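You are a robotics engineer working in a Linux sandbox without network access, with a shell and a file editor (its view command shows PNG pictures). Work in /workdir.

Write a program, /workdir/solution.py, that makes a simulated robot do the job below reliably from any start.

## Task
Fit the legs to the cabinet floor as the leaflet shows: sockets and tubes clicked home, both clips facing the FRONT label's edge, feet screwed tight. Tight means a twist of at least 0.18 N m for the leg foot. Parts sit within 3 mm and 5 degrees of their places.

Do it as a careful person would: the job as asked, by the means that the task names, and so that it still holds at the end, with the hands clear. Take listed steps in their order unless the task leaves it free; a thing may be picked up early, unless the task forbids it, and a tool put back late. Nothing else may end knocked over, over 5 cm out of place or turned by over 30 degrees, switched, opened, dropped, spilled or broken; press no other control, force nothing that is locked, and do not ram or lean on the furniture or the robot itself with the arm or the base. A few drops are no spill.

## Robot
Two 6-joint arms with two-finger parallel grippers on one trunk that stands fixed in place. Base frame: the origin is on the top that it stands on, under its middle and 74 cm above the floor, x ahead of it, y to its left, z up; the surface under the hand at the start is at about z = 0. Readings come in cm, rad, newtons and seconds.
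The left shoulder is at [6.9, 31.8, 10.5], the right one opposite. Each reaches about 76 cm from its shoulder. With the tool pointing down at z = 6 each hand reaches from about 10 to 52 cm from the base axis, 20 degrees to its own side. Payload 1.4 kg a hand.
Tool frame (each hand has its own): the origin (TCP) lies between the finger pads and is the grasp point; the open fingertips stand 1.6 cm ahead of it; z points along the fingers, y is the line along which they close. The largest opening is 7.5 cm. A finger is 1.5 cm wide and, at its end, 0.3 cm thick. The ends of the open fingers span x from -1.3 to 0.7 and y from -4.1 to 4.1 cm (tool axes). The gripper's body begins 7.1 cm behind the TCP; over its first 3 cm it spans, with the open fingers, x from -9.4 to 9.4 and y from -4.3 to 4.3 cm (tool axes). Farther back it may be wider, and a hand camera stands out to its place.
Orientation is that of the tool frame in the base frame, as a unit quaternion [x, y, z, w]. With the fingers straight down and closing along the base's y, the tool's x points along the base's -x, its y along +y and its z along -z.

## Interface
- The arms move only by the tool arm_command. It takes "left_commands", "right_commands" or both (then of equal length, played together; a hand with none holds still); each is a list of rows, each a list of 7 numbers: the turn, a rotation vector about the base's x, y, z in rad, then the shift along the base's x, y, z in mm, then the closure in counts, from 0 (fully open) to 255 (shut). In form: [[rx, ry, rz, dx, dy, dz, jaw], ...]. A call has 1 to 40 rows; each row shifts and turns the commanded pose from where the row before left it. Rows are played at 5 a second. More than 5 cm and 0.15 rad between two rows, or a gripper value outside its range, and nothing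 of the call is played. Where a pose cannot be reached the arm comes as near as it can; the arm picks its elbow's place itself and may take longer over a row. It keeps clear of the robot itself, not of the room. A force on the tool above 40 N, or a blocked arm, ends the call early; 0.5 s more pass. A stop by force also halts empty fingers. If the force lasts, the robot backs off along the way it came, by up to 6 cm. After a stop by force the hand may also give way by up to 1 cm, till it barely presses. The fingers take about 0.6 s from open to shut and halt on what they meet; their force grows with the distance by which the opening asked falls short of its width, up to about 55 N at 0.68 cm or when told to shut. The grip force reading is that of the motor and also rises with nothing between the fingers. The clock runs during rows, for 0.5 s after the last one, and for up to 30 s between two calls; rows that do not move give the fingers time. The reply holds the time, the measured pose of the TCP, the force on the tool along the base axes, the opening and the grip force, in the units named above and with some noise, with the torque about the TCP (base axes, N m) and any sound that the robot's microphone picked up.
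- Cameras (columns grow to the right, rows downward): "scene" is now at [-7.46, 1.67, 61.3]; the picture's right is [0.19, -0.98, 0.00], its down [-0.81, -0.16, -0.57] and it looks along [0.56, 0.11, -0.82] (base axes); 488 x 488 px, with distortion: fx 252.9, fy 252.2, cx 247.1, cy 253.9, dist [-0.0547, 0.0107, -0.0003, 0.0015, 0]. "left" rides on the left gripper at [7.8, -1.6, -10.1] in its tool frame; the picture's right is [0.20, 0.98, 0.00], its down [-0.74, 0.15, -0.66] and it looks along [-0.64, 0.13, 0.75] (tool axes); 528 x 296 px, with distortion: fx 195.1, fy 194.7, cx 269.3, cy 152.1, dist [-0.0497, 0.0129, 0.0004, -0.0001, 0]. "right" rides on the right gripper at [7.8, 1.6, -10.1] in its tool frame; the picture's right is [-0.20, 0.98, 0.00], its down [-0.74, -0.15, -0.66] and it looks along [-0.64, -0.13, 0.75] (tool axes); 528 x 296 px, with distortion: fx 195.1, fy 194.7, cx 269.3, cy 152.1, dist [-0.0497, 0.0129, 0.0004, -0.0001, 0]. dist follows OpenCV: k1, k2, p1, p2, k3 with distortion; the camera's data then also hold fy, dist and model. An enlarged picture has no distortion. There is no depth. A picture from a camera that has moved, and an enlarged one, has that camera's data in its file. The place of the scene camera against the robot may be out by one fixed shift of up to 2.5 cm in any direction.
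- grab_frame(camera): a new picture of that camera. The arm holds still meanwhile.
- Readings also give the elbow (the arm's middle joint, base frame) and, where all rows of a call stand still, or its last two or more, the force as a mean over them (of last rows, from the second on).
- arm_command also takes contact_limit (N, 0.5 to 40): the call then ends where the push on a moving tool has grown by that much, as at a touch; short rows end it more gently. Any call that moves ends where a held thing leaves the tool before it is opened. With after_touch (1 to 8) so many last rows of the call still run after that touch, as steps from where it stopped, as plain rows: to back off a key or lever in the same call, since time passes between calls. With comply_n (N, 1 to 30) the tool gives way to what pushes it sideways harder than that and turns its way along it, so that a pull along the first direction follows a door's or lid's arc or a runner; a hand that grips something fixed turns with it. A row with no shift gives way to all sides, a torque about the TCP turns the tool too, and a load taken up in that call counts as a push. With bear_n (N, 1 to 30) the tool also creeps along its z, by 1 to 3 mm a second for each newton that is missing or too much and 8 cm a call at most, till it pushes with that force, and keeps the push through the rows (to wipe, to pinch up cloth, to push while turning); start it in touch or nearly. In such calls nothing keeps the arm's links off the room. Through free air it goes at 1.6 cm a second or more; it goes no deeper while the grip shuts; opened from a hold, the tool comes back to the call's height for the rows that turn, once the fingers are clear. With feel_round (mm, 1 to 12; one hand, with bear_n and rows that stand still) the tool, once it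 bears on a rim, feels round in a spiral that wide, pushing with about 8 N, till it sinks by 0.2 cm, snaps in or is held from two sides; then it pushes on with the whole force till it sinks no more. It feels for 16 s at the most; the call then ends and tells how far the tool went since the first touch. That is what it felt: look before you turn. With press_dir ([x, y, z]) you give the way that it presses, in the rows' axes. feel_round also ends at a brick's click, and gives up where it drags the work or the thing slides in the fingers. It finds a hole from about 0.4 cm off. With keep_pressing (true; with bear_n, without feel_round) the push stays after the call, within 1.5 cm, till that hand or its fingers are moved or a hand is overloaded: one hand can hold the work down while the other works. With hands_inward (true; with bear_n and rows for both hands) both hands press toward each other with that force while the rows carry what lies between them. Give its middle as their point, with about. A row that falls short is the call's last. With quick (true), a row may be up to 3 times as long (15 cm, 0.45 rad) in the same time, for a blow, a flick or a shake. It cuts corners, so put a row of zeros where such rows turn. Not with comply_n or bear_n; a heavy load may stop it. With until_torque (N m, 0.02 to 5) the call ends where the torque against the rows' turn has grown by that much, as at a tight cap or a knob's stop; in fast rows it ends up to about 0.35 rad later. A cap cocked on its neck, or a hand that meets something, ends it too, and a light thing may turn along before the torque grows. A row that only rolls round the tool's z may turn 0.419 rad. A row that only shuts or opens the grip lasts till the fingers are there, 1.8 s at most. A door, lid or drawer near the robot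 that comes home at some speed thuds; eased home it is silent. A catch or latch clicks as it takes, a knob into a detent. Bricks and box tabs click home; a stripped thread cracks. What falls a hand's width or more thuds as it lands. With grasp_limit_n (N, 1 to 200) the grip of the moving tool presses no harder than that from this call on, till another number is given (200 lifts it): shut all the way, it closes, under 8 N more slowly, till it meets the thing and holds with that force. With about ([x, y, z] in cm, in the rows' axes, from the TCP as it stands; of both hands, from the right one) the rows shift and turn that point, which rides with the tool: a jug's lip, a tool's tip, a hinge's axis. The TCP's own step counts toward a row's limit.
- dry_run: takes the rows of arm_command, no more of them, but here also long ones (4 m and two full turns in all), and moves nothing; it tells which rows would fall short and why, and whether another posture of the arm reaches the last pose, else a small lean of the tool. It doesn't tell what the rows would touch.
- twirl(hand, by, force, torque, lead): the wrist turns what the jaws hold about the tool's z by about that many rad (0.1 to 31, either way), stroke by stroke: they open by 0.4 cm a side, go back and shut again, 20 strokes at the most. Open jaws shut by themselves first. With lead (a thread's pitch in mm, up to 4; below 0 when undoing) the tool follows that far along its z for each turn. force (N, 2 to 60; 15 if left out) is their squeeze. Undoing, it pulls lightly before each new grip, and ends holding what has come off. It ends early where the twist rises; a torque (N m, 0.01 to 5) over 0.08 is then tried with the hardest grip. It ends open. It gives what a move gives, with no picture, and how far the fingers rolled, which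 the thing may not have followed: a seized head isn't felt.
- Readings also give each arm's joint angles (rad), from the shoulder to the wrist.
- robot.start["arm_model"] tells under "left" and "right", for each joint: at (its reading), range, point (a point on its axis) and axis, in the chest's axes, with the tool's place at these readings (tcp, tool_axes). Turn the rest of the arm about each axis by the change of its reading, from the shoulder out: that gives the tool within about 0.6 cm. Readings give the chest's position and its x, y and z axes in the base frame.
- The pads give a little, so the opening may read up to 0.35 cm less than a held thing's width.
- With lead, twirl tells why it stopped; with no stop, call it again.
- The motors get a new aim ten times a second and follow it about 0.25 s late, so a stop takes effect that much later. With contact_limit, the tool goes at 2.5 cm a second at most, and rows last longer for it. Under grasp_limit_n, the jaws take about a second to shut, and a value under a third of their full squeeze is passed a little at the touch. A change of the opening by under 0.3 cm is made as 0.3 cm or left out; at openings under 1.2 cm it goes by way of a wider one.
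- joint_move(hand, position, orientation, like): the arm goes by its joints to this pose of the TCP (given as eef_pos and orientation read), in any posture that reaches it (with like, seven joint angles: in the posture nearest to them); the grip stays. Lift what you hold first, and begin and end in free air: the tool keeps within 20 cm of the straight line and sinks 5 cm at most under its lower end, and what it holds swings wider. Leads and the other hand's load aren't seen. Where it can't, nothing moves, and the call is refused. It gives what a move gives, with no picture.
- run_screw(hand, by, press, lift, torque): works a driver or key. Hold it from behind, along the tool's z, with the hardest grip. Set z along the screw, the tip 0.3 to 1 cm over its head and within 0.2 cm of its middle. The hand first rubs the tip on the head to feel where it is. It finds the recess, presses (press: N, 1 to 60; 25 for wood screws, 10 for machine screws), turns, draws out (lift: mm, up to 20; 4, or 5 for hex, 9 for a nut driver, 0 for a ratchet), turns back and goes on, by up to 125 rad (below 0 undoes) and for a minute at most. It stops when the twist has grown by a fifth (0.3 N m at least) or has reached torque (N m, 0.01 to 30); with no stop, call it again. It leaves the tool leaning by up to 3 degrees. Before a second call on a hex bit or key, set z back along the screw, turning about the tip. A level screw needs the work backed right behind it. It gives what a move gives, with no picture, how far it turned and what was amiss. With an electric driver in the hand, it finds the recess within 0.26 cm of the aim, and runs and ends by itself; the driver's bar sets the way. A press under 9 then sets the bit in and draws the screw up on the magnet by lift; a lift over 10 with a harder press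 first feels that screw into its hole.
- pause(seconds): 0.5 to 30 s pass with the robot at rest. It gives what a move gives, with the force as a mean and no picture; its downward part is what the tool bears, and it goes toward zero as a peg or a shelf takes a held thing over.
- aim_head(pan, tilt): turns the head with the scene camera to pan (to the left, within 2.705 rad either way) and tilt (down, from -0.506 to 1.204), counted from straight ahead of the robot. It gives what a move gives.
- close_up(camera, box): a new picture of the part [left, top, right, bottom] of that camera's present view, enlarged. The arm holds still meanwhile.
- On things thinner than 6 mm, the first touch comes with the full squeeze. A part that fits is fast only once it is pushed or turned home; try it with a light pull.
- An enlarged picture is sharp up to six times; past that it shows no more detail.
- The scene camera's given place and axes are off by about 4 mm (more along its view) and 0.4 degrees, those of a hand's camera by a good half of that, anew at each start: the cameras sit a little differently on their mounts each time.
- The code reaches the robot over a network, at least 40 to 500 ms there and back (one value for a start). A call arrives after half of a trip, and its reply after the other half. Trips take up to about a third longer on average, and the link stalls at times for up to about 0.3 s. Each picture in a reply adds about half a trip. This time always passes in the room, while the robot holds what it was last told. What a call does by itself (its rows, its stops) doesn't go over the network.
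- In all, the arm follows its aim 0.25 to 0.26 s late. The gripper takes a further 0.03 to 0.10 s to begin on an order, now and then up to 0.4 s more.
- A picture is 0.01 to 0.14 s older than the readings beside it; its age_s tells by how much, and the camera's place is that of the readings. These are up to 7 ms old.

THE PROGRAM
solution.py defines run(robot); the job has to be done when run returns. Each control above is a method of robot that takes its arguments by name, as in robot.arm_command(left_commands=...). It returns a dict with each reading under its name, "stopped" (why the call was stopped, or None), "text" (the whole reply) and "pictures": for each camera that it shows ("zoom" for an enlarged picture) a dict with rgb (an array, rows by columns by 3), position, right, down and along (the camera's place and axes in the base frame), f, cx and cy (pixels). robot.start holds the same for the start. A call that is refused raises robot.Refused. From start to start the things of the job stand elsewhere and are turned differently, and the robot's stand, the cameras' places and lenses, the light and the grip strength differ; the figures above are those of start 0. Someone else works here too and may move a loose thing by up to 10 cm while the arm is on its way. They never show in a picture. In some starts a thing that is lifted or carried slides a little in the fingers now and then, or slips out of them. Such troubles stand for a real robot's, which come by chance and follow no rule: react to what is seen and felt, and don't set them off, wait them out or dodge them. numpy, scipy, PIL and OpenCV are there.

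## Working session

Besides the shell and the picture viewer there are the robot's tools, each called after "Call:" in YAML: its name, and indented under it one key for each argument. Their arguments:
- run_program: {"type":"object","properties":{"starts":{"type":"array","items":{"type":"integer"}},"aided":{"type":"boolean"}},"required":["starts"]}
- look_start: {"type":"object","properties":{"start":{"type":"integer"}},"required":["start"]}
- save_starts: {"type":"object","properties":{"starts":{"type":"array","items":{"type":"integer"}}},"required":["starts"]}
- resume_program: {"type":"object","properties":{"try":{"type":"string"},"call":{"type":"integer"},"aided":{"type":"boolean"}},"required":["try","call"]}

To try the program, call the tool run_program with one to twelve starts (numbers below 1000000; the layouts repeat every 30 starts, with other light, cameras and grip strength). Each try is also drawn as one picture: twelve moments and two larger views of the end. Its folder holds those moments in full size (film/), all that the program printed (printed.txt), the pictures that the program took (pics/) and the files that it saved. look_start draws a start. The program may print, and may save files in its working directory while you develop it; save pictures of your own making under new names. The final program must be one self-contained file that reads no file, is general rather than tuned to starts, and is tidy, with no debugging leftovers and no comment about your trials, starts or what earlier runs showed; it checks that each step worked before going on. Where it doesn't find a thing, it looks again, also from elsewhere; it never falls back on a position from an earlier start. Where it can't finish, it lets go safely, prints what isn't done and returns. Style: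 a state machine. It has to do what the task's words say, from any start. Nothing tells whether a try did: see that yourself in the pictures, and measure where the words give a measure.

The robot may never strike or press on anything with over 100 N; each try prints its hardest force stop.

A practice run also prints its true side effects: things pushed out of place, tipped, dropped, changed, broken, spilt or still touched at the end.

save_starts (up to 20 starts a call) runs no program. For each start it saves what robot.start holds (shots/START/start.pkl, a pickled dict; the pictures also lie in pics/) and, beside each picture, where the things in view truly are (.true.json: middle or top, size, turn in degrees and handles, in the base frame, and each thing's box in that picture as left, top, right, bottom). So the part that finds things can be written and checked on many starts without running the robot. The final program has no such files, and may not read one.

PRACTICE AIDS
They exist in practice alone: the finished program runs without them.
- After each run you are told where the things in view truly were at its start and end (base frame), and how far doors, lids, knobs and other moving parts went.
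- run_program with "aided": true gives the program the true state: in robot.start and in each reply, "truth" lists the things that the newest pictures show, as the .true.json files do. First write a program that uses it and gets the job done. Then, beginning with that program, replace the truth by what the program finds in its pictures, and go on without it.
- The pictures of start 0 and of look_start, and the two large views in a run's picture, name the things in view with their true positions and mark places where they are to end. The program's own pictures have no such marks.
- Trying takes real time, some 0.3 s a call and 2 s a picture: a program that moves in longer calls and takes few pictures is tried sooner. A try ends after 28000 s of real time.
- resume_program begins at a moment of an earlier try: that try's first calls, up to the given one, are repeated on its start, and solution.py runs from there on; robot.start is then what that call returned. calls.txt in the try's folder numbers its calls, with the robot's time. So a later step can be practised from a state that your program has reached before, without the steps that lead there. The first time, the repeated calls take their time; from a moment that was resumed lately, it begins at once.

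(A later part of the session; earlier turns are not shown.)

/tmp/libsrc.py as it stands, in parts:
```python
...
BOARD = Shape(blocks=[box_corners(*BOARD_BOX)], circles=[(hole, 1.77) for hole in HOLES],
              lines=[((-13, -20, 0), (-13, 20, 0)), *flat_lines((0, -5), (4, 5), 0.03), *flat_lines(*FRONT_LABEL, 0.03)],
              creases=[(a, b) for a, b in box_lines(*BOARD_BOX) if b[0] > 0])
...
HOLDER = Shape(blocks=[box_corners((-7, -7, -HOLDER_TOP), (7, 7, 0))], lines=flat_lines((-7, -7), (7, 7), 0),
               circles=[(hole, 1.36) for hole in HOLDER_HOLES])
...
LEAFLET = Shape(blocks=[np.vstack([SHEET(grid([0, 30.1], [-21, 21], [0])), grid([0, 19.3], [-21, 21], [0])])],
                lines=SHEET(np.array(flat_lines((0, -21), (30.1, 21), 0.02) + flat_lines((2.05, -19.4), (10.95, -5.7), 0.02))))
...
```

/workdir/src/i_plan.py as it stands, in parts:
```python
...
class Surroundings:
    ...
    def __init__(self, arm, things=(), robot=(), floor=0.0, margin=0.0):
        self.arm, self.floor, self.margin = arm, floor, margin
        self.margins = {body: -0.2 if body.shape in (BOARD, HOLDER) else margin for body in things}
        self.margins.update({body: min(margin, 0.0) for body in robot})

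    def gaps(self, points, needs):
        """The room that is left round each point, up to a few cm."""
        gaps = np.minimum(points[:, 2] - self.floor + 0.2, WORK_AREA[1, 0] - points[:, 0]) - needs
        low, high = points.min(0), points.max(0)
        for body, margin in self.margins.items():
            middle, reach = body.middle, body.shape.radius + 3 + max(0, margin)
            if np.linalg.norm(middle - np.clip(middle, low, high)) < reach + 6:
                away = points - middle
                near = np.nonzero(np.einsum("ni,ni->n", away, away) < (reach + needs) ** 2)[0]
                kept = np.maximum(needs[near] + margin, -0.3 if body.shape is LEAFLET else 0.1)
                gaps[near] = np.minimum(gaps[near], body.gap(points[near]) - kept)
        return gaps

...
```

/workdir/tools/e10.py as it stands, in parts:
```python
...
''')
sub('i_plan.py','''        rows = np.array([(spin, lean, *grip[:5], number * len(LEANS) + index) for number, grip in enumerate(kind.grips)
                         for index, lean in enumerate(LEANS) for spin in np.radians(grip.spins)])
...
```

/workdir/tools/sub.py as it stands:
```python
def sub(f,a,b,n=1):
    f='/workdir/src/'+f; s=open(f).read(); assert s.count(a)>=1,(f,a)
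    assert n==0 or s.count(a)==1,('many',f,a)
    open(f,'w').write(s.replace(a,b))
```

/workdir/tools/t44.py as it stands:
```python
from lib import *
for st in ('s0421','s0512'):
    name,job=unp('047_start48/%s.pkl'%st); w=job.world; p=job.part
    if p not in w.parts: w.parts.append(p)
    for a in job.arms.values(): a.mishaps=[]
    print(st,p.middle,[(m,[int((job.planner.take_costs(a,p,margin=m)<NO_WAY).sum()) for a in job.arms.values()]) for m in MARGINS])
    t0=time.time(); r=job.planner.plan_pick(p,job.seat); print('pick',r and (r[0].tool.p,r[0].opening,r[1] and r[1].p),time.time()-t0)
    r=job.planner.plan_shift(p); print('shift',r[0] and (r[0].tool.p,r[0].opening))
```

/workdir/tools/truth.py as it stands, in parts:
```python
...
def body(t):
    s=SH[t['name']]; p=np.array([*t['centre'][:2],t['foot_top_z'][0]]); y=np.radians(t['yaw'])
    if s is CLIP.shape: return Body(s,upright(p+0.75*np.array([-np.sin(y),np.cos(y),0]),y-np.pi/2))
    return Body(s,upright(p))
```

```bash
cd /workdir/tools && cat > e14.py <<'E'
from sub import sub
sub('i_plan.py','{body: -0.2 if body.shape in (BOARD, HOLDER) else margin for body in things}','{body: min(-0.2, margin / 2) if body.shape in (BOARD, HOLDER) else margin for body in things}')
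sub('i_plan.py','-0.3 if body.shape is LEAFLET else 0.1)','-0.3 if body.shape in (BOARD, HOLDER, LEAFLET) else 0.1)')
E
python3 e14.py; python3 t44.py; (timeout 500 python3 tdrop.py FOOT 1 70 > /tmp/o1.txt 2>&1 & timeout 500 python3 tdrop.py SOCKET 2 70 > /tmp/o2.txt 2>&1; wait); cat /tmp/o1.txt /tmp/o2.txt
```

```text
s0421 [ 46.645 -29.213   2.125] [(0.0, [0, 0]), (-0.3, [0, 0]), (-0.7, [0, 4]), (-1.2, [0, 10])]
pick (array([-1.272,  0.   ,  7.482]), np.float64(5.2700000000000005), array([ 27.79 , -20.188,   3.67 ])) 9.258057117462158
shift (array([-1.208,  0.   ,  7.808]), np.float64(5.2700000000000005))
s0512 [ 46.574 -29.22    2.127] [(0.0, [0, 0]), (-0.3, [0, 0]), (-0.7, [0, 4]), (-1.2, [0, 10])]
pick (array([-1.272,  0.   ,  7.482]), np.float64(5.2700000000000005), array([ 27.79 , -20.188,   3.67 ])) 9.038800716400146
shift (array([-1.208,  0.   ,  7.808]), np.float64(5.2700000000000005))
shift 047_start45 the back right foot [12.6 16.1  2.3] [-0.  0. -1.] board [ 32. -20.] leaflet [ 50. -25.]  73s
shift 047_start44 the front left foot [15.  30.4  2. ] [0.04 0.89 0.45] board [32. -9.] leaflet [51. -9.]  3s
shift 047_start70 the back right foot [27.1 18.6  2.3] [ 0.  0. -1.] board [32. -8.] leaflet [51. -8.]  78s
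shift 047_start43 the front right foot [ 8.  47.4  2.3] [ 0. -0. -1.] board [31. 21.] leaflet [50. 23.]  75s
shift 047_start69 the front right foot [ 48.2 -41.3   2.3] [ 0.  0. -1.] board [ 32. -14.] leaflet [ 50. -13.] gutter 80s
{'shift': 5, 'pick': 65}
shift 047_start76 the front left socket [25.9 -5.4  4.6] [-0.85  0.45 -0.29] board [ 28. -19.] leaflet [ 46. -18.]  30s
clear 047_start99 the front right socket [ 10.9 -46.1   2.6] [ 0.29  0.91 -0.29] board [ 32. -14.] leaflet [ 50. -13.]  36s
shift 047_start48 the back right socket [ 35.6 -26.1   4.6] [-0.95 -0.1  -0.29] board [ 31. -19.] leaflet [ 49. -18.]  32s
shift 047_start45 the front right socket [29.2 15.2  2.6] [ 0.   -0.96 -0.29] board [ 32. -20.] leaflet [ 50. -25.]  29s
shift 047_start32 the back right socket [  6.3 -47.7   2.6] [ 0.24  0.93 -0.29] board [ 32. -20.] leaflet [ 50. -19.]  26s
shift 047_start48 the front right socket [26.5  5.7  2.6] [ 0.43 -0.86 -0.29] board [ 31. -19.] leaflet [ 49. -18.]  33s
shift 047_start49 the front right socket [34.8 -3.   4.6] [ 0.74 -0.61 -0.29] board [ 31. -18.] leaflet [ 49. -17.]  31s
shift 047_start99 the front right socket [32.2 22.3  2.6] [-0.24 -0.93 -0.29] board [ 32. -14.] leaflet [ 50. -13.]  35s
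shift 047_start37 the front left socket [ 17.9 -25.1   4.6] [-0.27  0.92 -0.29] board [ 26. -19.] leaflet [ 45. -24.]  34s
shift 047_start99 the back left socket [29.8 -0.3  4.6] [-0.96  0.04 -0.29] board [ 32. -14.] leaflet [ 50. -13.]  38s
shift 047_start99 the back left socket [6.6 8.6 1.9] [-0. -0. -1.] board [ 32. -14.] leaflet [ 50. -13.]  38s
clear 047_start69 the front right socket [ 48.4 -48.3   2.6] [-0.05  0.96 -0.29] board [ 32. -14.] leaflet [ 50. -13.] gutter 5s
shift 047_start42 the front left socket [14.4 45.5  2.6] [-0.72 -0.63 -0.29] board [33. 22.] leaflet [52. 22.]  32s
shift 047_start42 the front right socket [25.9 29.4  4.6] [ 0.96 -0.07 -0.29] board [33. 22.] leaflet [52. 22.]  30s
shift 047_start37 the back left socket [25.5 -6.2  4.6] [ 0.87 -0.4  -0.29] board [ 26. -19.] leaflet [ 45. -24.]  31s
shift 047_start70 the back right socket [49.2  1.   2.6] [ 0.52  0.8  -0.29] board [32. -8.] leaflet [51. -8.]  7s
shift 047_start99 the back left socket [20.1 11.3  2.6] [-0.92  0.26 -0.29] board [ 32. -14.] leaflet [ 50. -13.]  28s
```

```bash
cd /workdir && wc -l src/*.py && cat tools/mk.sh && ls tools | head -100
```

```text
   115 src/a_head.py
    72 src/b_kin.py
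    96 src/c_view.py
   328 src/d_shape.py
   179 src/e_parts.py
   234 src/f_arm.py
    56 src/g_calib.py
   230 src/h_find.py
   473 src/i_plan.py
   121 src/j_eyes.py
   573 src/k_job.py
     5 src/z_run.py
  2482 total
#!/bin/bash
# mk.sh ['python lines'] : dev build;  mk.sh final : clean build
cd /workdir
if [ "$1" = final ]; then cat src/[a-z]_*.py > solution.py; else (cat src/[a-y]_*.py tools/dev.py; echo "$1") > solution.py; fi
python3 -c "import ast;ast.parse(open('solution.py').read())"
_a.py
an1.py
an10.py
an11.py
an12.py
an13.py
an14.py
an15.py
an16.py
an17.py
an18.py
an2.py
an20.py
an21.py
an22.py
an23.py
an24.py
an25.py
an26.py
an27.py
an28.py
an29.py
an3.py
an4.py
an5.py
an6.py
an7.py
an8.py
an9.py
dev.py
e1.py
e10.py
e11.py
e12.py
e13.py
e14.py
e2.py
e3.py
e4.py
e5.py
e6.py
e7.py
e8.py
e9.py
exp_base.py
exp_guard.py
kin0.py
lib.py
mc.py
mk.sh
reach.py
refine.py
show.py
sub.py
sum.py
surv.py
t12.py
t13.py
t14.py
t15.py
t16.py
t17.py
t18.py
t19.py
t20.py
t21.py
t22.py
t23.py
t24.py
t25.py
t26.py
t27.py
t28.py
t29.py
t30.py
t31.py
t32.py
t33.py
t34.py
t35.py
t36.py
t37.py
t38.py
t39.py
t40.py
t41.py
t42.py
t43.py
t44.py
t45.py
tdrop.py
tfind.py
tile.py
tplan.py
truth.py
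tsite.py
```

```bash
cd /workdir && cat src/a_head.py src/b_kin.py src/c_view.py
```

```text
"""Fits four legs (socket, tube, clip, foot) to a cabinet floor. Lengths are in cm, angles in rad."""
import math
from functools import cache, cached_property
from typing import NamedTuple

import cv2
import numpy as np
from scipy import ndimage
from scipy.optimize import least_squares, linear_sum_assignment
from scipy.spatial import ConvexHull
from scipy.spatial.transform import Rotation

AHEAD, LEFT, UP = np.eye(3)
HANDS = ("left", "right")


def unit(v):
    v = np.asarray(v, float)
    return v / np.maximum(np.linalg.norm(v, axis=-1, keepdims=True), 1e-12)


def turn(rotvec):
    return Rotation.from_rotvec(rotvec).as_matrix()


def turn_about(axis, angle):
    return turn(np.multiply.outer(angle, axis))


def rotvec(matrix):
    return Rotation.from_matrix(matrix).as_rotvec()


def wrap(angle):
    return (angle + np.pi) % (2 * np.pi) - np.pi


def turn_between(a, b):
    """The shortest rotation that takes direction a to direction b."""
    a, b = unit(a), unit(b)
    axis = np.cross(a, b)
    sine = np.linalg.norm(axis)
    if sine < 1e-9:
        return np.eye(3) if a @ b > 0 else turn(np.pi * unit(np.cross(a, [0.6, 0.8, 0.1])))
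    return turn(axis / sine * math.atan2(sine, a @ b))


def tilt_of(directions):
    """The angle between unit vectors and straight up."""
    return np.arccos(np.clip(directions[..., 2], -1, 1))


class Pose:
    """A rigid placement, or a row of them: rotation R and position p."""

    def __init__(self, R=None, p=None):
        self.R = np.eye(3) if R is None else np.array(R, float)
        self.p = np.zeros(3) if p is None else np.array(p, float)
        if self.R.ndim > self.p.ndim + 1:
            self.p = np.tile(self.p, (len(self.R), 1))
        elif self.R.ndim < self.p.ndim + 1:
            self.R = np.tile(self.R, (len(self.p), 1, 1))

    def __getitem__(self, index):
        return Pose(self.R[index], self.p[index])

    def __matmul__(self, other):
        return Pose(self.R @ other.R, (self.R @ other.p[..., None])[..., 0] + self.p)

    def __call__(self, points):
        return np.asarray(points, float) @ self.R.swapaxes(-1, -2) + (self.p if self.p.ndim == 1 else self.p[:, None])

    def inv(self):
        back = self.R.swapaxes(-1, -2)
        return Pose(back, -(back @ self.p[..., None])[..., 0])

    def shifted(self, shift):
        return Pose(self.R, self.p + shift)

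    def turned(self, R, about):
        return Pose(R, about) @ self.shifted(-about)

    def toward(self, other, share):
        return Pose(turn(share * rotvec(other.R @ self.R.T)) @ self.R, self.p + share * (other.p - self.p))

    @property
    def axis(self):
        return self.R[..., 2]

    @property
    def yaw(self):
        return math.atan2(self.R[1, 0] - self.R[0, 1], self.R[0, 0] + self.R[1, 1])


def upright(p, yaw=0.0):
    return Pose(turn_about(UP, yaw), p)


def turning_point(before, after):
    """The x and y of the upright axis about which a pose has turned into another."""
    R = turn_about(UP, (after @ before.inv()).yaw)[:2, :2]
    return np.linalg.solve(np.eye(2) - R, after.p[:2] - R @ before.p[:2])


def small_motion(state):
    return Pose(turn(state[3:]), state[:3])


def grid(*axes):
    return np.stack(np.meshgrid(*axes, indexing="ij"), -1).reshape(-1, len(axes))


class Trouble(Exception):
    """A step did not go as planned."""


# ---------------------------------------------------------------- arm geometry

SHOULDER_OUT, UPPER_ARM, WRIST_LINK = 2.0, 26.4, 7.4
FOREARM = np.array([24.5, 6.0])
TCP_FROM_WRIST = np.array([4.4, 0.0, 16.625])
TOOL_AT_ZERO = np.array([[0.0, 0, 1], [0, 1, 0], [-1, 0, 0]])


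class Kinematics:
    """One arm. Its six angles are counted as on the right arm, with the wrist's yaw from its middle."""

    def __init__(self, model, chest):
        joints = [0, 1, 3, 4, 5, 6]
        side = np.sign(model["axis"][0][2])
        self.sign = np.array([side, 1, 1, 1, side, side])
        self.zero = np.array([0, 0, 0, 0, np.pi / 2, 0])
        ends = (np.array(model["range"])[joints] - self.zero[:, None]) * self.sign[:, None]
        self.low, self.high = ends.min(1), ends.max(1)
        self.base = np.array([model["point"][0][0], model["point"][0][1], model["point"][1][2] + chest[2]])

    def from_reading(self, angles):
        return (np.array(angles)[[0, 1, 3, 4, 5, 6]] - self.zero) * self.sign

    def to_reading(self, q):
        return np.insert(q * self.sign + self.zero, 2, 0.0).tolist()

    def chain(self, q):
        """Points on the joints' axes, the axes, and the tool's pose; takes one set of angles or a row of them."""
        q = np.asarray(q).T
        swing = turn_about(UP, q[0])
        upper = swing @ turn_about(LEFT, q[1])
        fore = upper @ turn_about(LEFT, q[2] - np.pi / 2)
        link = fore @ turn_about(LEFT, q[3])
        tool = link @ turn_about(UP, -q[4]) @ turn_about(AHEAD, q[5]) @ TOOL_AT_ZERO
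        shoulder = self.base + swing[..., 0] * SHOULDER_OUT
        elbow = shoulder + upper[..., 2] * UPPER_ARM
        knuckle = elbow + fore @ [FOREARM[0], 0, FOREARM[1]]
        wrist = knuckle + link[..., 0] * WRIST_LINK
        points = np.stack([self.base + 0 * wrist, shoulder, elbow, knuckle, wrist, wrist], -2)
        axes = np.stack([swing[..., 2], *[swing[..., 1]] * 3, -link[..., 2], tool[..., 2]], -2)
        return points, axes, Pose(tool, wrist + tool @ TCP_FROM_WRIST)

    def forward(self, q):
        return self.chain(q)[2]

    def jacobian(self, q):
        points, axes, tool = self.chain(q)
        return np.vstack([np.cross(axes, tool.p - points).T, axes.T])

    def inverse(self, R, p, offsets=0.0):
        """Joint angles and the room left to the nearest limit (below 0: out of reach); takes arrays of poses.
        The limits hold for the joints and for their motors, which read less by the offsets."""
        wrist = p - R @ TCP_FROM_WRIST - self.base
        swing = np.arctan2(wrist[..., 1], wrist[..., 0])
        out = np.stack([np.cos(swing), np.sin(swing), 0 * swing], -1)
        side = np.stack([-np.sin(swing), np.cos(swing), 0 * swing], -1)
        along = R[..., 2]
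        pitch = np.arctan2(-along[..., 2], (along * out).sum(-1))
        yaw = -np.arcsin(np.clip((along * side).sum(-1), -1, 1))
        link_up = out * np.sin(pitch)[..., None] + UP * np.cos(pitch)[..., None]
        roll = np.arctan2((R[..., 1] * link_up).sum(-1), -(R[..., 0] * link_up).sum(-1))
        r = np.hypot(wrist[..., 0], wrist[..., 1]) - SHOULDER_OUT - WRIST_LINK * np.cos(pitch)
        h = wrist[..., 2] + WRIST_LINK * np.sin(pitch)
        span, fore = np.hypot(r, h), np.linalg.norm(FOREARM)
        bend = np.arccos(np.clip((span ** 2 - UPPER_ARM ** 2 - fore ** 2) / (2 * UPPER_ARM * fore), -1, 1))
        shoulder = np.arctan2(r, h) - np.arctan2(fore * np.sin(bend), UPPER_ARM + fore * np.cos(bend))
        elbow = bend + math.atan2(FOREARM[1], FOREARM[0])
        q = np.stack([swing, shoulder, elbow, pitch + np.pi / 2 - shoulder - elbow, yaw, roll], -1)
        room = np.minimum(q - self.low - np.maximum(offsets, 0), self.high - q + np.minimum(offsets, 0)).min(-1)
        return q, np.minimum(room, np.minimum(0.5 * (bend - 0.3), 0.1 * (r + WRIST_LINK * np.cos(pitch) - 6.0)))


# ---------------------------------------------------------------- pictures

CLEAR_EDGE = 2.5


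class View:
    """A picture with its camera. The camera's frame has x to the right, y down and z along the view."""

    def __init__(self, picture):
        self.rgb = np.asarray(picture["rgb"])
        self.size = np.array(self.rgb.shape[1::-1])
        u, _, vt = np.linalg.svd(np.array([picture[k] for k in ("right", "down", "along")], float).T)
        self.told = Pose(u @ vt, picture["position"])
        self.pose = self.told
        self.focal = np.array([picture["f"], picture.get("fy", picture["f"])], float)
        self.centre = np.array([picture["cx"], picture["cy"]], float)
        self.dist = np.array(picture.get("dist", np.zeros(5)), float)

    def distort(self, xy):
        k1, k2, p1, p2, k3 = self.dist
        x, y = xy[..., 0], xy[..., 1]
        rr = np.minimum(x * x + y * y, 4.0)
        gain = 1 + rr * (k1 + rr * (k2 + rr * k3))
        return np.stack([x * gain + 2 * p1 * x * y + p2 * (rr + 2 * x * x),
                         y * gain + p1 * (rr + 2 * y * y) + 2 * p2 * x * y], -1)

    def pixels(self, local):
        """Pixels of points that are given in the camera's frame."""
        return self.distort(local[..., :2] / np.maximum(local[..., 2:], 0.1)) * self.focal + self.centre

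    def project(self, points):
        return self.pixels(self.pose.inv()(points))

    def rays(self, pixels):
        seen = (np.asarray(pixels, float) - self.centre) / self.focal
        xy = seen
        for _ in range(8 if self.dist.any() else 0):
            xy = xy + seen - self.distort(xy)
        return unit(np.concatenate([xy, np.ones_like(xy[..., :1])], -1)) @ self.pose.R.T

    def on_level(self, pixels, height):
        rays = self.rays(pixels)
        return self.pose.p + rays * ((height - self.pose.p[2]) / np.minimum(rays[..., 2:], -1e-3))

    def holds(self, pixels, margin=0.0):
        return ((pixels >= margin) & (pixels <= self.size - 1 - margin)).all(-1)

    def scale_at(self, point):
        """Pixels per cm at that point."""
        return self.focal[0] / max(self.pose.inv()(point)[2], 1.0)

    @cached_property
    def tones(self):
        """The picture, smoothed, with the dark tones spread."""
        return cv2.GaussianBlur(255 * (self.rgb.astype(np.float32) / 255) ** 0.7, (0, 0), 0.8)

    @cached_property
    def colours(self):
        """For each pixel its warmth (red against blue), its greenness and its brightness."""
        red, green, blue = np.moveaxis(cv2.GaussianBlur(self.rgb.astype(np.float32), (0, 0), 1.2) + 8, 2, 0)
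        return np.dstack([np.log(red / blue), np.log(green * green / red / blue), (red + green + blue) / 3])

    @cached_property
    def wood(self):
        """The colours of the table's top in this picture."""
        colours = self.colours[::3, ::3].reshape(-1, 3)
        wooden = (colours[:, 0] > 0.38) & (colours[:, 0] < 0.72) & (colours[:, 2] > 50)
        return np.median(colours[wooden], 0) if wooden.mean() > 0.03 else np.array([0.55, 0.12, 110.0])

    @cached_property
    def edge_field(self):
        """For each pixel, how clear its edge is (0 to 1) times the cosine and sine of twice the edge's direction."""
        gx, gy = (cv2.Sobel(self.tones, cv2.CV_32F, *d, scale=1 / 8) for d in ((1, 0), (0, 1)))
        field = np.dstack([(gx * gx - gy * gy).mean(2), 2 * (gx * gy).mean(2)])
        energy = np.linalg.norm(field, axis=2, keepdims=True)
        return field / (energy + CLEAR_EDGE ** 2)

    def sample(self, image, pixels):
        flat = np.asarray(pixels, np.float32).reshape(len(pixels), -1, 2)
        values = cv2.remap(image, flat, None, cv2.INTER_LINEAR, borderMode=cv2.BORDER_REPLICATE)
        return values.reshape(np.shape(pixels)[:-1] + image.shape[2:])

    def edges_near(self, pixels, normals, reach):
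        """For each pixel, the offset along its normal to the likeliest edge, and how clear that is (0 to 1)."""
        steps = np.arange(-math.ceil(reach) - 1.5, math.ceil(reach) + 1.6, 0.5)
        along = normals[:, ::-1] * [1, -1]
        line = pixels[:, None] + steps[None, :, None] * normals[:, None]
        profile = sum(self.sample(self.tones, line + side * along[:, None]) for side in (-1.5, 0, 1.5)) / 3
        slope = np.sqrt(((profile[:, 2:] - profile[:, :-2]) ** 2).mean(2))
        before, here, after, steps = slope[:, :-2], slope[:, 1:-1], slope[:, 2:], steps[2:-2]
        clear = np.where((here >= before) & (here > after), here ** 2 / (here ** 2 + CLEAR_EDGE ** 2), 0)
        best = np.argmax(clear * here ** 0.25 * np.exp(-(1.4 * steps / reach) ** 2), 1)
        a, b, c, clear = (v[np.arange(len(best)), best] for v in (before, here, after, clear))
        return steps[best] + 0.25 * np.clip((c - a) / np.maximum(2 * b - a - c, 1e-6), -1, 1), clear
```

```bash
cd /workdir && cat src/d_shape.py src/e_parts.py
```

```text
# ---------------------------------------------------------------- shapes

def box_corners(low, high):
    return np.array([[x, y, z] for x in (low[0], high[0]) for y in (low[1], high[1]) for z in (low[2], high[2])], float)


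def box_lines(low, high):
    c = box_corners(low, high)
    return [(c[i], c[i + k]) for k in (1, 2, 4) for i in range(8) if not i & k]


def bevelled_lines(low, high, bevel):
    """The edges of a box whose edges are cut off: the outlines of its six faces."""
    lines = []
    for axis in np.eye(3):
        inset = bevel * (1 - axis)
        lines += [(a, b) for a, b in box_lines(low + inset, high - inset) if (a - b) @ axis == 0]
    return np.array(lines)


def flat_lines(low, high, z):
    c = [(low[0], low[1], z), (high[0], low[1], z), (high[0], high[1], z), (low[0], high[1], z)]
    return [(c[i - 1], c[i]) for i in range(4)]


class Shape:
    """A solid: a profile of (radius, height) points turned round z, counter-clockwise, plus convex blocks.
    Its drawn edges are the profile's rims and outlines, the given lines and circles,
    and the creases, which show only where the solid ends at them."""

    def __init__(self, profile=(), blocks=(), lines=(), circles=(), creases=()):
        self.profile = np.array(profile, float).reshape(-1, 2)
        self.blocks = [np.array(b, float) for b in blocks]
        self.planes = [np.unique(ConvexHull(b).equations.round(6), axis=0) for b in self.blocks]
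        self.lines = np.array(lines, float).reshape(-1, 2, 3)
        self.circles, self.creases = list(circles), list(creases)
        self.start, self.end = self.profile, np.roll(self.profile, -1, 0)
        self.normal = unit((self.end - self.start)[:, ::-1] * [1, -1])
        ring = np.linspace(0, 2 * np.pi, 16, endpoint=False)
        rims = [np.c_[r * np.cos(ring), r * np.sin(ring), z + 0 * ring] for r, z in self.profile]
        self.corners = np.vstack(rims + self.blocks + [self.lines.reshape(-1, 3)])
        self.middle = (self.corners.min(0) + self.corners.max(0)) / 2
        self.radius = np.linalg.norm(self.corners - self.middle, axis=1).max()

    def gap(self, points):
        """How far points lie outside the solid, its bores counted as filled."""
        gap, across = np.full(len(points), np.inf), np.hypot(points[:, 0], points[:, 1])
        for (r0, z0), (r1, z1) in zip(self.start, self.end):
            if z1 > z0:
                out, over = across - max(r0, r1), np.abs(points[:, 2] - (z0 + z1) / 2) - (z1 - z0) / 2
                gap = np.minimum(gap, np.hypot(np.maximum(out, 0), np.maximum(over, 0)) + np.minimum(np.maximum(out, over), 0))
        for planes in self.planes:
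            gap = np.minimum(gap, (points @ planes[:, :3].T + planes[:, 3]).max(1))
        return gap

    def hit(self, eye, rays):
        """How far each unit ray from the eye goes till it meets the solid (inf where it misses)."""
        reach = np.full(len(rays), np.inf)
        to_middle = self.middle - eye
        near = to_middle @ to_middle - np.maximum(rays @ to_middle, 0) ** 2 < self.radius ** 2
        rays, found = rays[near], reach[near]
        with np.errstate(divide="ignore", invalid="ignore"):
            flat_a, flat_b, flat_c = (rays[:, :2] ** 2).sum(1), rays[:, :2] @ eye[:2], eye[:2] @ eye[:2]
            for (r0, z0), (r1, z1) in zip(self.start, self.end):
                if z0 == z1:
                    t = (z0 - eye[2]) / rays[:, 2]
                    rr = flat_c + t * (2 * flat_b + t * flat_a)
                    found = np.where((t > 0) & (t < found) & ((rr - r0 * r0) * (rr - r1 * r1) <= 0), t, found)
                elif r0 + r1 > 0:
                    slope = (r1 - r0) / (z1 - z0)
                    at_eye, rate = r0 + slope * (eye[2] - z0), slope * rays[:, 2]
                    a, b = flat_a - rate ** 2, flat_b - at_eye * rate
                    root = np.sqrt(b * b - a * (flat_c - at_eye ** 2))
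                    for t in ((-b - root) / a, (-b + root) / a):
                        z = eye[2] + t * rays[:, 2]
                        found = np.where((t > 0) & (t < found) & ((z - z0) * (z - z1) <= 0), t, found)
            for planes in self.planes:
                rate = rays @ planes[:, :3].T
                t = -(planes[:, :3] @ eye + planes[:, 3]) / rate
                enter, leave = np.where(rate < 0, t, 0).max(1), np.where(rate >= 0, t, np.inf).min(1)
                found = np.where((enter < leave) & (enter < found), enter, found)
        reach[near] = found
        return reach

    def edges(self, eye, spacing):
        """Points on the edges that can be seen from the eye, and the edges' directions there."""
        points, directions, lifted = [], [], []

        def add_line(a, b, outward):
            count = max(1, round(np.linalg.norm(b - a) / spacing))
            points.append(a + (np.arange(count)[:, None] + 0.5) / count * (b - a))
            directions.append(np.tile(unit(b - a), (count, 1)))
            lifted.append(points[-1] + 0.02 * outward)

        def add_circle(centre, r, outward):
            angle = np.linspace(0, 2 * np.pi, max(12, round(2 * np.pi * r / spacing)), endpoint=False)
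            radial = np.c_[np.cos(angle), np.sin(angle), 0 * angle]
            points.append(centre + r * radial)
            directions.append(radial[:, [1, 0, 2]] * [-1, 1, 0])
            lifted.append(points[-1] + 0.02 * (outward[0] * radial + outward[1] * UP))

        for i, ((r0, z0), (r1, z1)) in enumerate(zip(self.start, self.end)):
            if r0 > 0:
                add_circle(UP * z0, r0, unit(self.normal[i] + self.normal[i - 1]))
            if r0 == r1 and z1 > z0 and np.hypot(*eye[:2]) > r0:
                for side in (-1, 1):
                    angle = math.atan2(eye[1], eye[0]) + side * math.acos(r0 / np.hypot(*eye[:2]))
                    radial = np.array([math.cos(angle), math.sin(angle), 0])
                    add_line(r0 * radial + UP * z0, r0 * radial + UP * z1, radial)
        for a, b in self.lines:
            add_line(a, b, np.zeros(3))
        for a, b in self.creases:
            sides = (self.corners - a) @ unit(np.cross(b - a, a - eye))
            if min(sides.max(), -sides.min()) < 0.05:
                add_line(a, b, np.zeros(3))
        for centre, r in self.circles:
            add_circle(np.array(centre), r, (0, 1))
        points, directions, lifted = np.vstack(points), np.vstack(directions), np.vstack(lifted) - eye
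        seen = self.hit(eye, unit(lifted)) > np.linalg.norm(lifted, axis=1) - 0.03
        return points[seen], directions[seen]


class Body:
    """A shape at a pose."""

    def __init__(self, shape, pose):
        self.shape, self.pose = shape, pose

    def moved(self, motion):
        return Body(self.shape, motion @ self.pose)

    def hit(self, eye, rays):
        return self.shape.hit(self.pose.inv()(eye), rays @ self.pose.R)

    @property
    def middle(self):
        return self.pose(self.shape.middle)

    @property
    def corners(self):
        return self.pose(self.shape.corners)

    def gap(self, points):
        return self.shape.gap(self.pose.inv()(points))

    def silhouette(self, view, step=2):
        """The pixels of the view that the body covers."""
        covered = np.zeros(view.size[::-1], bool)
        local = view.pose.inv()(self.corners)
        if (local[:, 2] < 1).all():
            return covered
        box = np.array([[0, 0], view.size]) if (local[:, 2] < 1).any() else view.pixels(local)
        (left, top), (right, bottom) = (np.clip(c, 0, view.size).astype(int) for c in (box.min(0) - 2, box.max(0) + 3))
        rows, columns = np.arange(top, bottom, step), np.arange(left, right, step)
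        if len(rows) and len(columns):
            met = np.isfinite(self.hit(view.pose.p, view.rays(grid(rows, columns)[:, ::-1] + (step - 1) / 2)))
            met = met.reshape(len(rows), -1).repeat(step, 0).repeat(step, 1)
            covered[top:bottom, left:right] = met[:bottom - top, :right - left]
        return covered


def rod(a, b, radius):
    length = np.linalg.norm(b - a)
    return Body(Shape([(0, 0), (radius, 0), (radius, length), (0, length)]), Pose(turn_between(UP, b - a), a))


def unhidden(eye, points, screens, slack=0.1):
    """Which points none of the screening bodies hides from the eye."""
    distance = np.linalg.norm(points - eye, axis=1)
    rays, seen = (points - eye) / distance[:, None], np.ones(len(points), bool)
    for screen in screens:
        seen &= screen.hit(eye, rays) > distance - slack
    return seen


def seen_edges(view, bodies, screens=(), gap=5.0):
    """The bodies' edge points that the view shows, about so many pixels apart, and their directions."""
    eye, points, directions = view.pose.p, [], []
    for body in bodies:
        uneven = 8 < body.shape.radius > 0.25 * np.linalg.norm(body.middle - eye)
        spacing = 0.2 if uneven else np.clip(gap / view.scale_at(body.middle), body.shape.radius / 60, 0.8)
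        p, d = body.shape.edges(body.pose.inv()(eye), spacing)
        p, d = body.pose(p), d @ body.pose.R.T
        local = view.pose.inv()(p)
        pixels = view.pixels(local)
        keep = (local[:, 2] > 2) & view.holds(pixels, 3) & (np.abs((unit(local) * (d @ view.pose.R)).sum(1)) < 0.97)
        if uneven:
            shares = np.minimum(np.linalg.norm(view.project(p + spacing * d) - pixels, axis=1) / gap, 1)
            keep &= np.diff(np.floor(np.cumsum(shares)), prepend=0) > 0
        keep[keep] = unhidden(eye, p[keep], [b for b in list(bodies) + list(screens) if b is not body])
        points.append(p[keep])
        directions.append(d[keep])
    return np.vstack(points), np.vstack(directions)


def edge_pixels(view, points, directions):
    pixels = view.project(points)
    along = unit(view.project(points + 0.01 * directions) - pixels)
    return pixels, along[:, ::-1] * [1, -1]


def doubled(normals):
    """The cosine and sine of twice the normals' direction."""
    return np.c_[normals[:, 0] ** 2 - normals[:, 1] ** 2, 2 * normals.prod(1)]


def shift_scores(view, pixels, normals, reach, blur=1.2):
    """How well edges at these pixels match the picture's for each shift of up to reach pixels each way."""
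    reach = int(reach)
    low, high = np.floor(pixels.min(0)).astype(int), np.ceil(pixels.max(0)).astype(int) + 1
    stencil = np.zeros((*(high - low)[::-1], 2), np.float32)
    at = np.round(pixels).astype(int) - low
    np.add.at(stencil, (at[:, 1], at[:, 0]), doubled(normals))
    field = np.pad(view.edge_field, ((reach + 1,) * 2, (reach + 1,) * 2, (0, 0)))
    field = field[low[1] + 1:high[1] + 2 * reach + 1, low[0] + 1:high[0] + 2 * reach + 1]
    return cv2.GaussianBlur(cv2.matchTemplate(field, stencil, cv2.TM_CCORR), (0, 0), blur) / len(pixels)


class Fit:
    """Moves a rigid group of bodies till its edges lie on the pictures' edges.
    The motion is counted about and along the axes of frame; slack gives its expected size (3 shifts, 3 turns)."""

    def __init__(self, views, bodies, frame, slack, screens=()):
        self.views, self.bodies, self.frame, self.screens = views, bodies, frame, list(screens)
        self.slack = np.maximum(np.array(slack, float), 1e-5)
        self.state, self.spread = np.zeros(6), np.diag(self.slack ** 2)
        self.match, self.count = 0.0, 0

    def motion_of(self, state):
        return self.frame @ Pose(turn(state[3:]), state[:3]) @ self.frame.inv()

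    @property
    def motion(self):
        return self.motion_of(self.state)

    def edges(self, view):
        motion = self.motion
        points, directions = seen_edges(view, [b.moved(motion) for b in self.bodies], self.screens)
        return motion.inv()(points), directions @ motion.R

    def linear(self, view, points, directions):
        """The edge points' pixels and normals, and how the pixels move with the state."""
        motion = self.motion
        pixels, normals = edge_pixels(view, motion(points), directions @ motion.R.T)
        rates = [(view.project(self.motion_of(self.state + 1e-4 * step)(points)) - pixels) / 1e-4 for step in np.eye(6)]
        return pixels, normals, np.stack(rates, -1)

    def solve(self, rates, offsets, weights):
        stiffness = (rates.T * weights) @ rates + np.diag(self.slack ** -2.0)
        self.spread = np.linalg.inv(stiffness)
        return self.spread @ ((rates.T * weights) @ offsets - self.state / self.slack ** 2)

    def starts(self, view, reach, count):
        """States in which the edges, shifted as a whole by up to reach pixels, match best, with their scores."""
        points, directions = self.edges(view)
        if len(points) < 12:
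            return []
        pixels, normals, rates = self.linear(view, points, directions)
        scores = shift_scores(view, pixels, normals, reach)
        rows, columns = np.nonzero(scores == ndimage.maximum_filter(scores, 7))
        rates, found = rates.reshape(-1, 6), []
        gain = np.linalg.solve(rates.T @ rates / len(points) + np.diag(self.slack ** -2.0), rates.T / len(points))
        for k in np.argsort(-scores[rows, columns])[:count]:
            shift = np.array([columns[k], rows[k]]) - int(reach)
            found.append((scores[rows[k], columns[k]], self.state + gain @ np.tile(shift, len(points))))
        return found

    def refine(self, reaches=(8, 5, 3, 2)):
        for reach in reaches:
            edges = [(view, *self.edges(view)) for view in self.views]
            edges = [e for e in edges if len(e[1])]
            self.match, self.count = 0.0, sum(len(e[1]) for e in edges)
            if self.count < 12:
                break
            for _ in range(2):
                rates, offsets, clear = [], [], []
                for view, points, directions in edges:
                    pixels, normals, rate = self.linear(view, points, directions)
                    offset, clarity = view.edges_near(pixels, normals, reach)
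                    rates.append(np.einsum("nik,ni->nk", rate, normals))
                    offsets.append(offset)
                    clear.append(clarity)
                rates, offsets, clear = np.vstack(rates), np.concatenate(offsets), np.concatenate(clear)
                step = np.zeros(6)
                for width in (0.6 * reach, 0.35 * reach, 0.3 * reach):
                    weights = clear / (1 + ((offsets - rates @ step) / width) ** 2) ** 2
                    step = self.solve(rates, offsets, weights / (0.5 + 0.5 * reach) ** 2)
                self.state = self.state + step
                self.match = float(np.mean(clear * np.exp(-0.5 * (offsets - rates @ step) ** 2)))
        return self

    def best_of(self, starts, reaches):
        """Refines each of the starts and keeps the one that ends best.
        An end that shows much less of the bodies than was expected counts as a worse match."""
        self.state = np.zeros(6)
        ends, expected = [], sum(len(self.edges(view)[0]) for view in self.views)
        for self.state in starts:
            self.refine(reaches)
            self.match *= min(1.0, 1.25 * self.count / max(expected, 1)) ** 0.5
            ends.append((self.state, self.spread, self.match, self.count))
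        if ends:
            self.state, self.spread, self.match, self.count = max(ends, key=lambda e: e[2] - 0.002 * ((e[0] / self.slack) ** 2).sum())
        return self

    def search(self, reach, guesses=(np.zeros(6),), count=3, reaches=(8, 5, 3, 2)):
        """Starts from the guessed states, each shifted by up to reach pixels in the first view."""
        starts = []
        for self.state in np.array(guesses, float):
            starts += self.starts(self.views[0], reach, count)
        return self.best_of([state for _, state in sorted(starts, key=lambda start: -start[0])[:count]], reaches)

    def scan(self, reach, step=0.15, count=3, reaches=(8, 5, 3, 2)):
        """Starts from the shifts, of up to reach cm along each axis, that match best in all views together."""
        ticks = np.arange(-reach, reach + step / 2, step)
        shifts = grid(ticks, ticks, ticks)
        scores = np.zeros(len(shifts))
        for view in self.views:
            points, directions = self.edges(view)
            if len(points):
                stride = 1 + len(points) // 400
                pixels, normals, rates = self.linear(view, points[::stride], directions[::stride])
                shifted = pixels + np.einsum("nik,sk->sni", rates[..., :3], shifts)
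                field = view.sample(cv2.GaussianBlur(view.edge_field, (0, 0), 1.5), shifted)
                scores += stride * np.einsum("sni,ni->s", field, doubled(normals))
        peaks = np.nonzero(scores == ndimage.maximum_filter(scores.reshape([len(ticks)] * 3), 5).ravel())[0]
        return self.best_of([np.r_[shifts[k], 0, 0, 0] for k in peaks[np.argsort(-scores[peaks])[:count]]], reaches)


# ---------------------------------------------------------------- the things of the job

BOARD_TOP = 2.0
HOLES = np.array([[8.0, 14.5, 0], [-7.5, 14.5, 0], [8.0, -14.5, 0], [-7.5, -14.5, 0]])
FRONT_LABEL = ((-12.3, -5.5), (-9.3, 5.5))
BOARD_BOX = ((-13, -20, -1.8), (13, 20, 0))
BOARD = Shape(blocks=[box_corners(*BOARD_BOX)], circles=[(hole, 1.77) for hole in HOLES],
              lines=[((-13, -20, 0), (-13, 20, 0)), *flat_lines((0, -5), (4, 5), 0.03), *flat_lines(*FRONT_LABEL, 0.03)],
              creases=[(a, b) for a, b in box_lines(*BOARD_BOX) if b[0] > 0])
BOARD_PRINT = Shape(blocks=[box_corners((-14.3, -21.3, -2), (14.3, 21.3, -1.7)), box_corners((-0.3, -5.3, 0), (4.3, 5.3, 0.05)),
                            box_corners((-12.6, -5.8, 0), (-9, 5.8, 0.05))])

HOLDER_TOP, HOLDER_HOLE_FLOOR = 2.2, 1.0
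HOLDER_HOLES = grid([-4.5, 4.5], [-4.5, 4.5], [0.0])
HOLDER = Shape(blocks=[box_corners((-7, -7, -HOLDER_TOP), (7, 7, 0))], lines=flat_lines((-7, -7), (7, 7), 0),
               circles=[(hole, 1.36) for hole in HOLDER_HOLES])

SHEET = Pose(turn(LEFT * (0.5 - np.pi / 2)), UP * 0.2)
LEAFLET = Shape(blocks=[np.vstack([SHEET(grid([0, 30.1], [-21, 21], [0])), grid([0, 19.3], [-21, 21], [0])])],
                lines=SHEET(np.array(flat_lines((0, -21), (30.1, 21), 0.02) + flat_lines((2.05, -19.4), (10.95, -5.7), 0.02))))

PLATE, NECK = ((3.3, -2.6, 0), (3.7, 2.6, 1.8)), ((2.0, -0.8, 0.3), (3.4, 0.8, 1.5))
PLATE_LINES, NECK_LINES = bevelled_lines(*PLATE, 0.09), bevelled_lines(*NECK, 0.09)


class Grip(NamedTuple):
    """Where a part can be taken: at a height on its axis, or aside of it across a flat face; ahead: nearer the fingertips."""
    height: float
    width: float
    cost: float = 0.0
    aside: float = 0.0
    ahead: float = 0.0


class Kind:
    """A kind of part. Its frame stands on its axis at its lower end.
    tone: its brightness against the table's.
    rests: the turns, in degrees, that bring it into its other resting postures.
    home: its height over the board when fitted. depth: how far it goes in. loose: how much of that is left to push or screw."""

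    def __init__(self, name, shape, legs, tone, grips, rests, home, depth, loose):
        self.name, self.shape, self.legs, self.tone, self.grips = name, shape, legs, tone, grips
        self.home, self.depth, self.loose, self.round = home, depth, loose, not shape.blocks
        self.postures = [self.resting(turn(np.radians(rest))) for rest in [(0, 0, 0), *rests]]

    def resting(self, R):
        middle = R @ (UP * self.shape.middle[2])
        return Pose(R, [-middle[0], -middle[1], -(self.shape.corners @ R[2]).min()])

    def likeness(self, tones):
        """How well brightnesses suit the kind. A face that is turned to the light, or from it, may leave the usual range."""
        low, high = self.tone
        return np.interp(tones, [0.6 * low, 0.7 * low, low, high, 1.4 * high, 1.6 * high], [0, 0.8, 1, 1, 0.8, 0])

    def has_yaw(self, pose):
        return not self.round or abs(pose.axis[2]) < 0.99


SOCKET = Kind("socket", Shape([(0, 0), (1.5, 0), (1.7, 0.2), (1.7, 0.9), (2.9, 0.9), (2.9, 1.18), (2.8, 1.29), (2.3, 1.29),
                               (2.15, 1.5), (2.15, 3.7), (1.93, 3.7), (1.75, 3.52), (1.75, 1.2), (0, 1.2)]),
              legs=(0, 1, 2, 3), tone=(0.15, 0.62), grips=(Grip(3.6, 4.3), Grip(1.05, 5.8, 1.5)), rests=((0, 106.7, 0), (0, 180, 0)),
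              home=-0.9, depth=0.9, loose=0.25)
TUBE = Kind("tube", Shape([(0, 0), (1.5, 0), (1.7, 0.2), (1.7, 4.0), (2.1, 4.0), (2.1, 4.4), (1.7, 4.4), (1.7, 8.65),
                           (1.55, 8.8), (1.36, 8.8), (1.22, 8.65), (1.22, 5.5), (0, 5.5)]),
            legs=(0, 1, 2, 3), tone=(0.45, 1.25), rests=((0, 84, 0), (0, 180, 0)),
            grips=(Grip(7.0, 3.4), Grip(6.6, 3.4, 0.5, ahead=0.7), Grip(7.4, 3.4, 3.0, ahead=1.25),
                   Grip(2.0, 3.4, 0.8), Grip(2.0, 3.4, 1.2, ahead=0.7), Grip(1.6, 3.4, 3.5, ahead=1.25)),
            home=0.35, depth=2.45, loose=0.25)
CLIP = Kind("clip", Shape([(1.9, 0), (2.19, 0), (2.19, 1.8), (1.9, 1.8), (1.75, 1.65), (1.75, 0.15)],
                          [PLATE_LINES.reshape(-1, 3), NECK_LINES.reshape(-1, 3)],
                          [*PLATE_LINES, *(line for line in NECK_LINES if line[0, 0] != line[1, 0])]),
            legs=(1, 3), tone=(0.7, 2.6), rests=((0, 90, 0), (89.9, 5.3, -5.3)),
            grips=(Grip(2.2, 4.38), Grip(0.9, 4.38, 1.5), Grip(2.2, 5.89, 0.1, aside=0.755), Grip(0.9, 5.89, 1.5, aside=0.755)),
            home=4.75, depth=4.4, loose=0.0)
FOOT = Kind("foot", Shape([(0, 0), (0.88, 0), (1.19, 0.31), (1.19, 2.6), (1.65, 2.6), (1.65, 3.1), (2.6, 3.1), (2.6, 4.5),
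                           (2.5, 4.6), (2.0, 4.6), (2.0, 4.45), (0, 4.45)]),
            legs=(0, 1, 2, 3), tone=(0.25, 0.85), rests=((0, 63.2, 0), (0, 180, 0)),
            grips=(Grip(3.9, 5.2), Grip(4.5, 5.2, 1.0), Grip(2.7, 5.2, 1.5), Grip(0.8, 2.38, 1.0)),
            home=6.55, depth=2.6, loose=0.9)
KINDS = (SOCKET, TUBE, CLIP, FOOT)


class Part(Body):
    """A part that is not fitted yet, and how well it matched the picture that showed it."""

    def __init__(self, kind, pose, score=0.0):
        super().__init__(kind.shape, pose)
        self.kind, self.score = kind, score


class Seat:
    """The place of one part on one leg. Its state is "empty", "loose" or "fast"."""

    def __init__(self, kind, leg):
        self.kind, self.leg, self.state, self.yaw = kind, leg, "empty", 0.0
        self.home = upright(HOLES[leg] + UP * kind.home, np.pi)

    @property
    def pose(self):
        """Where its part is or is to be put, in the board's frame."""
        return self.home @ upright(UP * self.kind.loose * (self.state != "fast"), self.yaw * (self.state == "loose"))

    def __str__(self):
        x, y = HOLES[self.leg, :2]
        return f"the {'front' if x < 0 else 'back'} {'left' if y > 0 else 'right'} {self.kind.name}"


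class World:
    """What is known to be on the table."""

    def __init__(self):
        self.board = self.leaflet = self.holder = None
        self.parts, self.dismissed = [], []
        self.seats = [Seat(kind, leg) for kind in KINDS for leg in kind.legs]

    def assembly(self, without=None):
        """The board with all that sits in its seats."""
        filled = [seat for seat in self.seats if seat.state != "empty" and seat is not without]
        return [Body(BOARD, self.board)] + [Body(seat.kind.shape, self.board @ seat.pose) for seat in filled]

    def furniture(self):
        return [Body(shape, pose) for shape, pose in ((LEAFLET, self.leaflet), (HOLDER, self.holder)) if pose]

    def bodies(self, without=None):
        return self.assembly(without) + self.furniture() + [part for part in self.parts if part is not without]

    def missing(self, parts):
        """The kinds of which more are needed than there are among these parts."""
        needed = [seat.kind for seat in self.seats if seat.state == "empty"]
        return [kind for kind in KINDS if needed.count(kind) > sum(part.kind is kind for part in parts)]

    def is_covered(self, seat):
        """Whether a later part sits over this seat's."""
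        return any(other.leg == seat.leg and other.state != "empty" for other in self.seats[self.seats.index(seat) + 1:])

    def dismiss(self, part):
        """Drops a sighting that has led nowhere, so that the part is sought elsewhere first."""
        self.parts.remove(part)
        self.dismissed.append(part)

    def level(self, point):
        """The height of what a part would rest on at that place."""
        if (np.abs(self.board.inv()(point)[:2]) < (13, 20)).all():
            return BOARD_TOP
        if self.holder and (np.abs(self.holder.inv()(point)[:2]) < 7).all():
            in_hole = np.linalg.norm((self.holder(HOLDER_HOLES) - point)[:, :2], axis=1).min() < 1.6
            return HOLDER_HOLE_FLOOR if in_hole else HOLDER_TOP
        return 0.0


# ---------------------------------------------------------------- the robot's own shape

FINGER = np.array([[0.75, 0, 1.65], [0.75, 0.35, 1.65], [-0.3, 0, 1.5], [-0.3, 0.35, 1.5], [-5.5, 0, -4], [-5.5, 2.6, -5.5],
                   [0.75, 2.7, -4.6], [0.75, 2.7, -7.2], [0.75, 0, -7.2], [-5.5, 0, -7.2]])
ARM_PLATE = Shape(blocks=[box_corners((-4.2, -10.5, -10.5), (4.2, 10.5, -10))])
POLE = [rod(np.zeros(3), UP * 3, 6.0), rod(UP * 2, np.array([-21.0, 0, 52]), 3.0)]
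HEAD = rod(np.array([-13.0, 0, 50]), np.array([-13.0, 0, 72]), 13.0)
TRUNK_AXIS = rod(np.zeros(3), UP * 38, 1.0)


def gripper_shape(width, margin=0.0):
    grown = FINGER + margin * np.sign(FINGER - [0, 0.2, 0])
    fingers = [(grown + [0, width / 2, 0]) * [1, side, 1] for side in (-1, 1)]
    return Shape(blocks=fingers + [box_corners((-9.4, -4.3, -11), (0.8 + margin, 4.3, -6.2 + margin))])


PARKED_HAND = Shape(blocks=[box_corners((-10, -7, -14), (11, 7, 2))])


def arm_base(kin, margin=0.0):
    return [Body(ARM_PLATE, upright(kin.base)), rod(kin.base * [1, 1, 0], kin.base + UP * 3, 4.8 + margin)]


def arm_links(kin, q, margin=0.0):
    (_, shoulder, elbow, knuckle, wrist, _), _, tool = kin.chain(q)
    ends = [(shoulder, elbow), (elbow - unit(knuckle - elbow) * 4, knuckle), (knuckle, wrist),
            (wrist - tool.axis * 3, wrist + tool.axis * 10)]
    return [rod(a, b, radius + margin) for (a, b), radius in zip(ends, (4.3, 5.5, 4.5, 5.0))]
```

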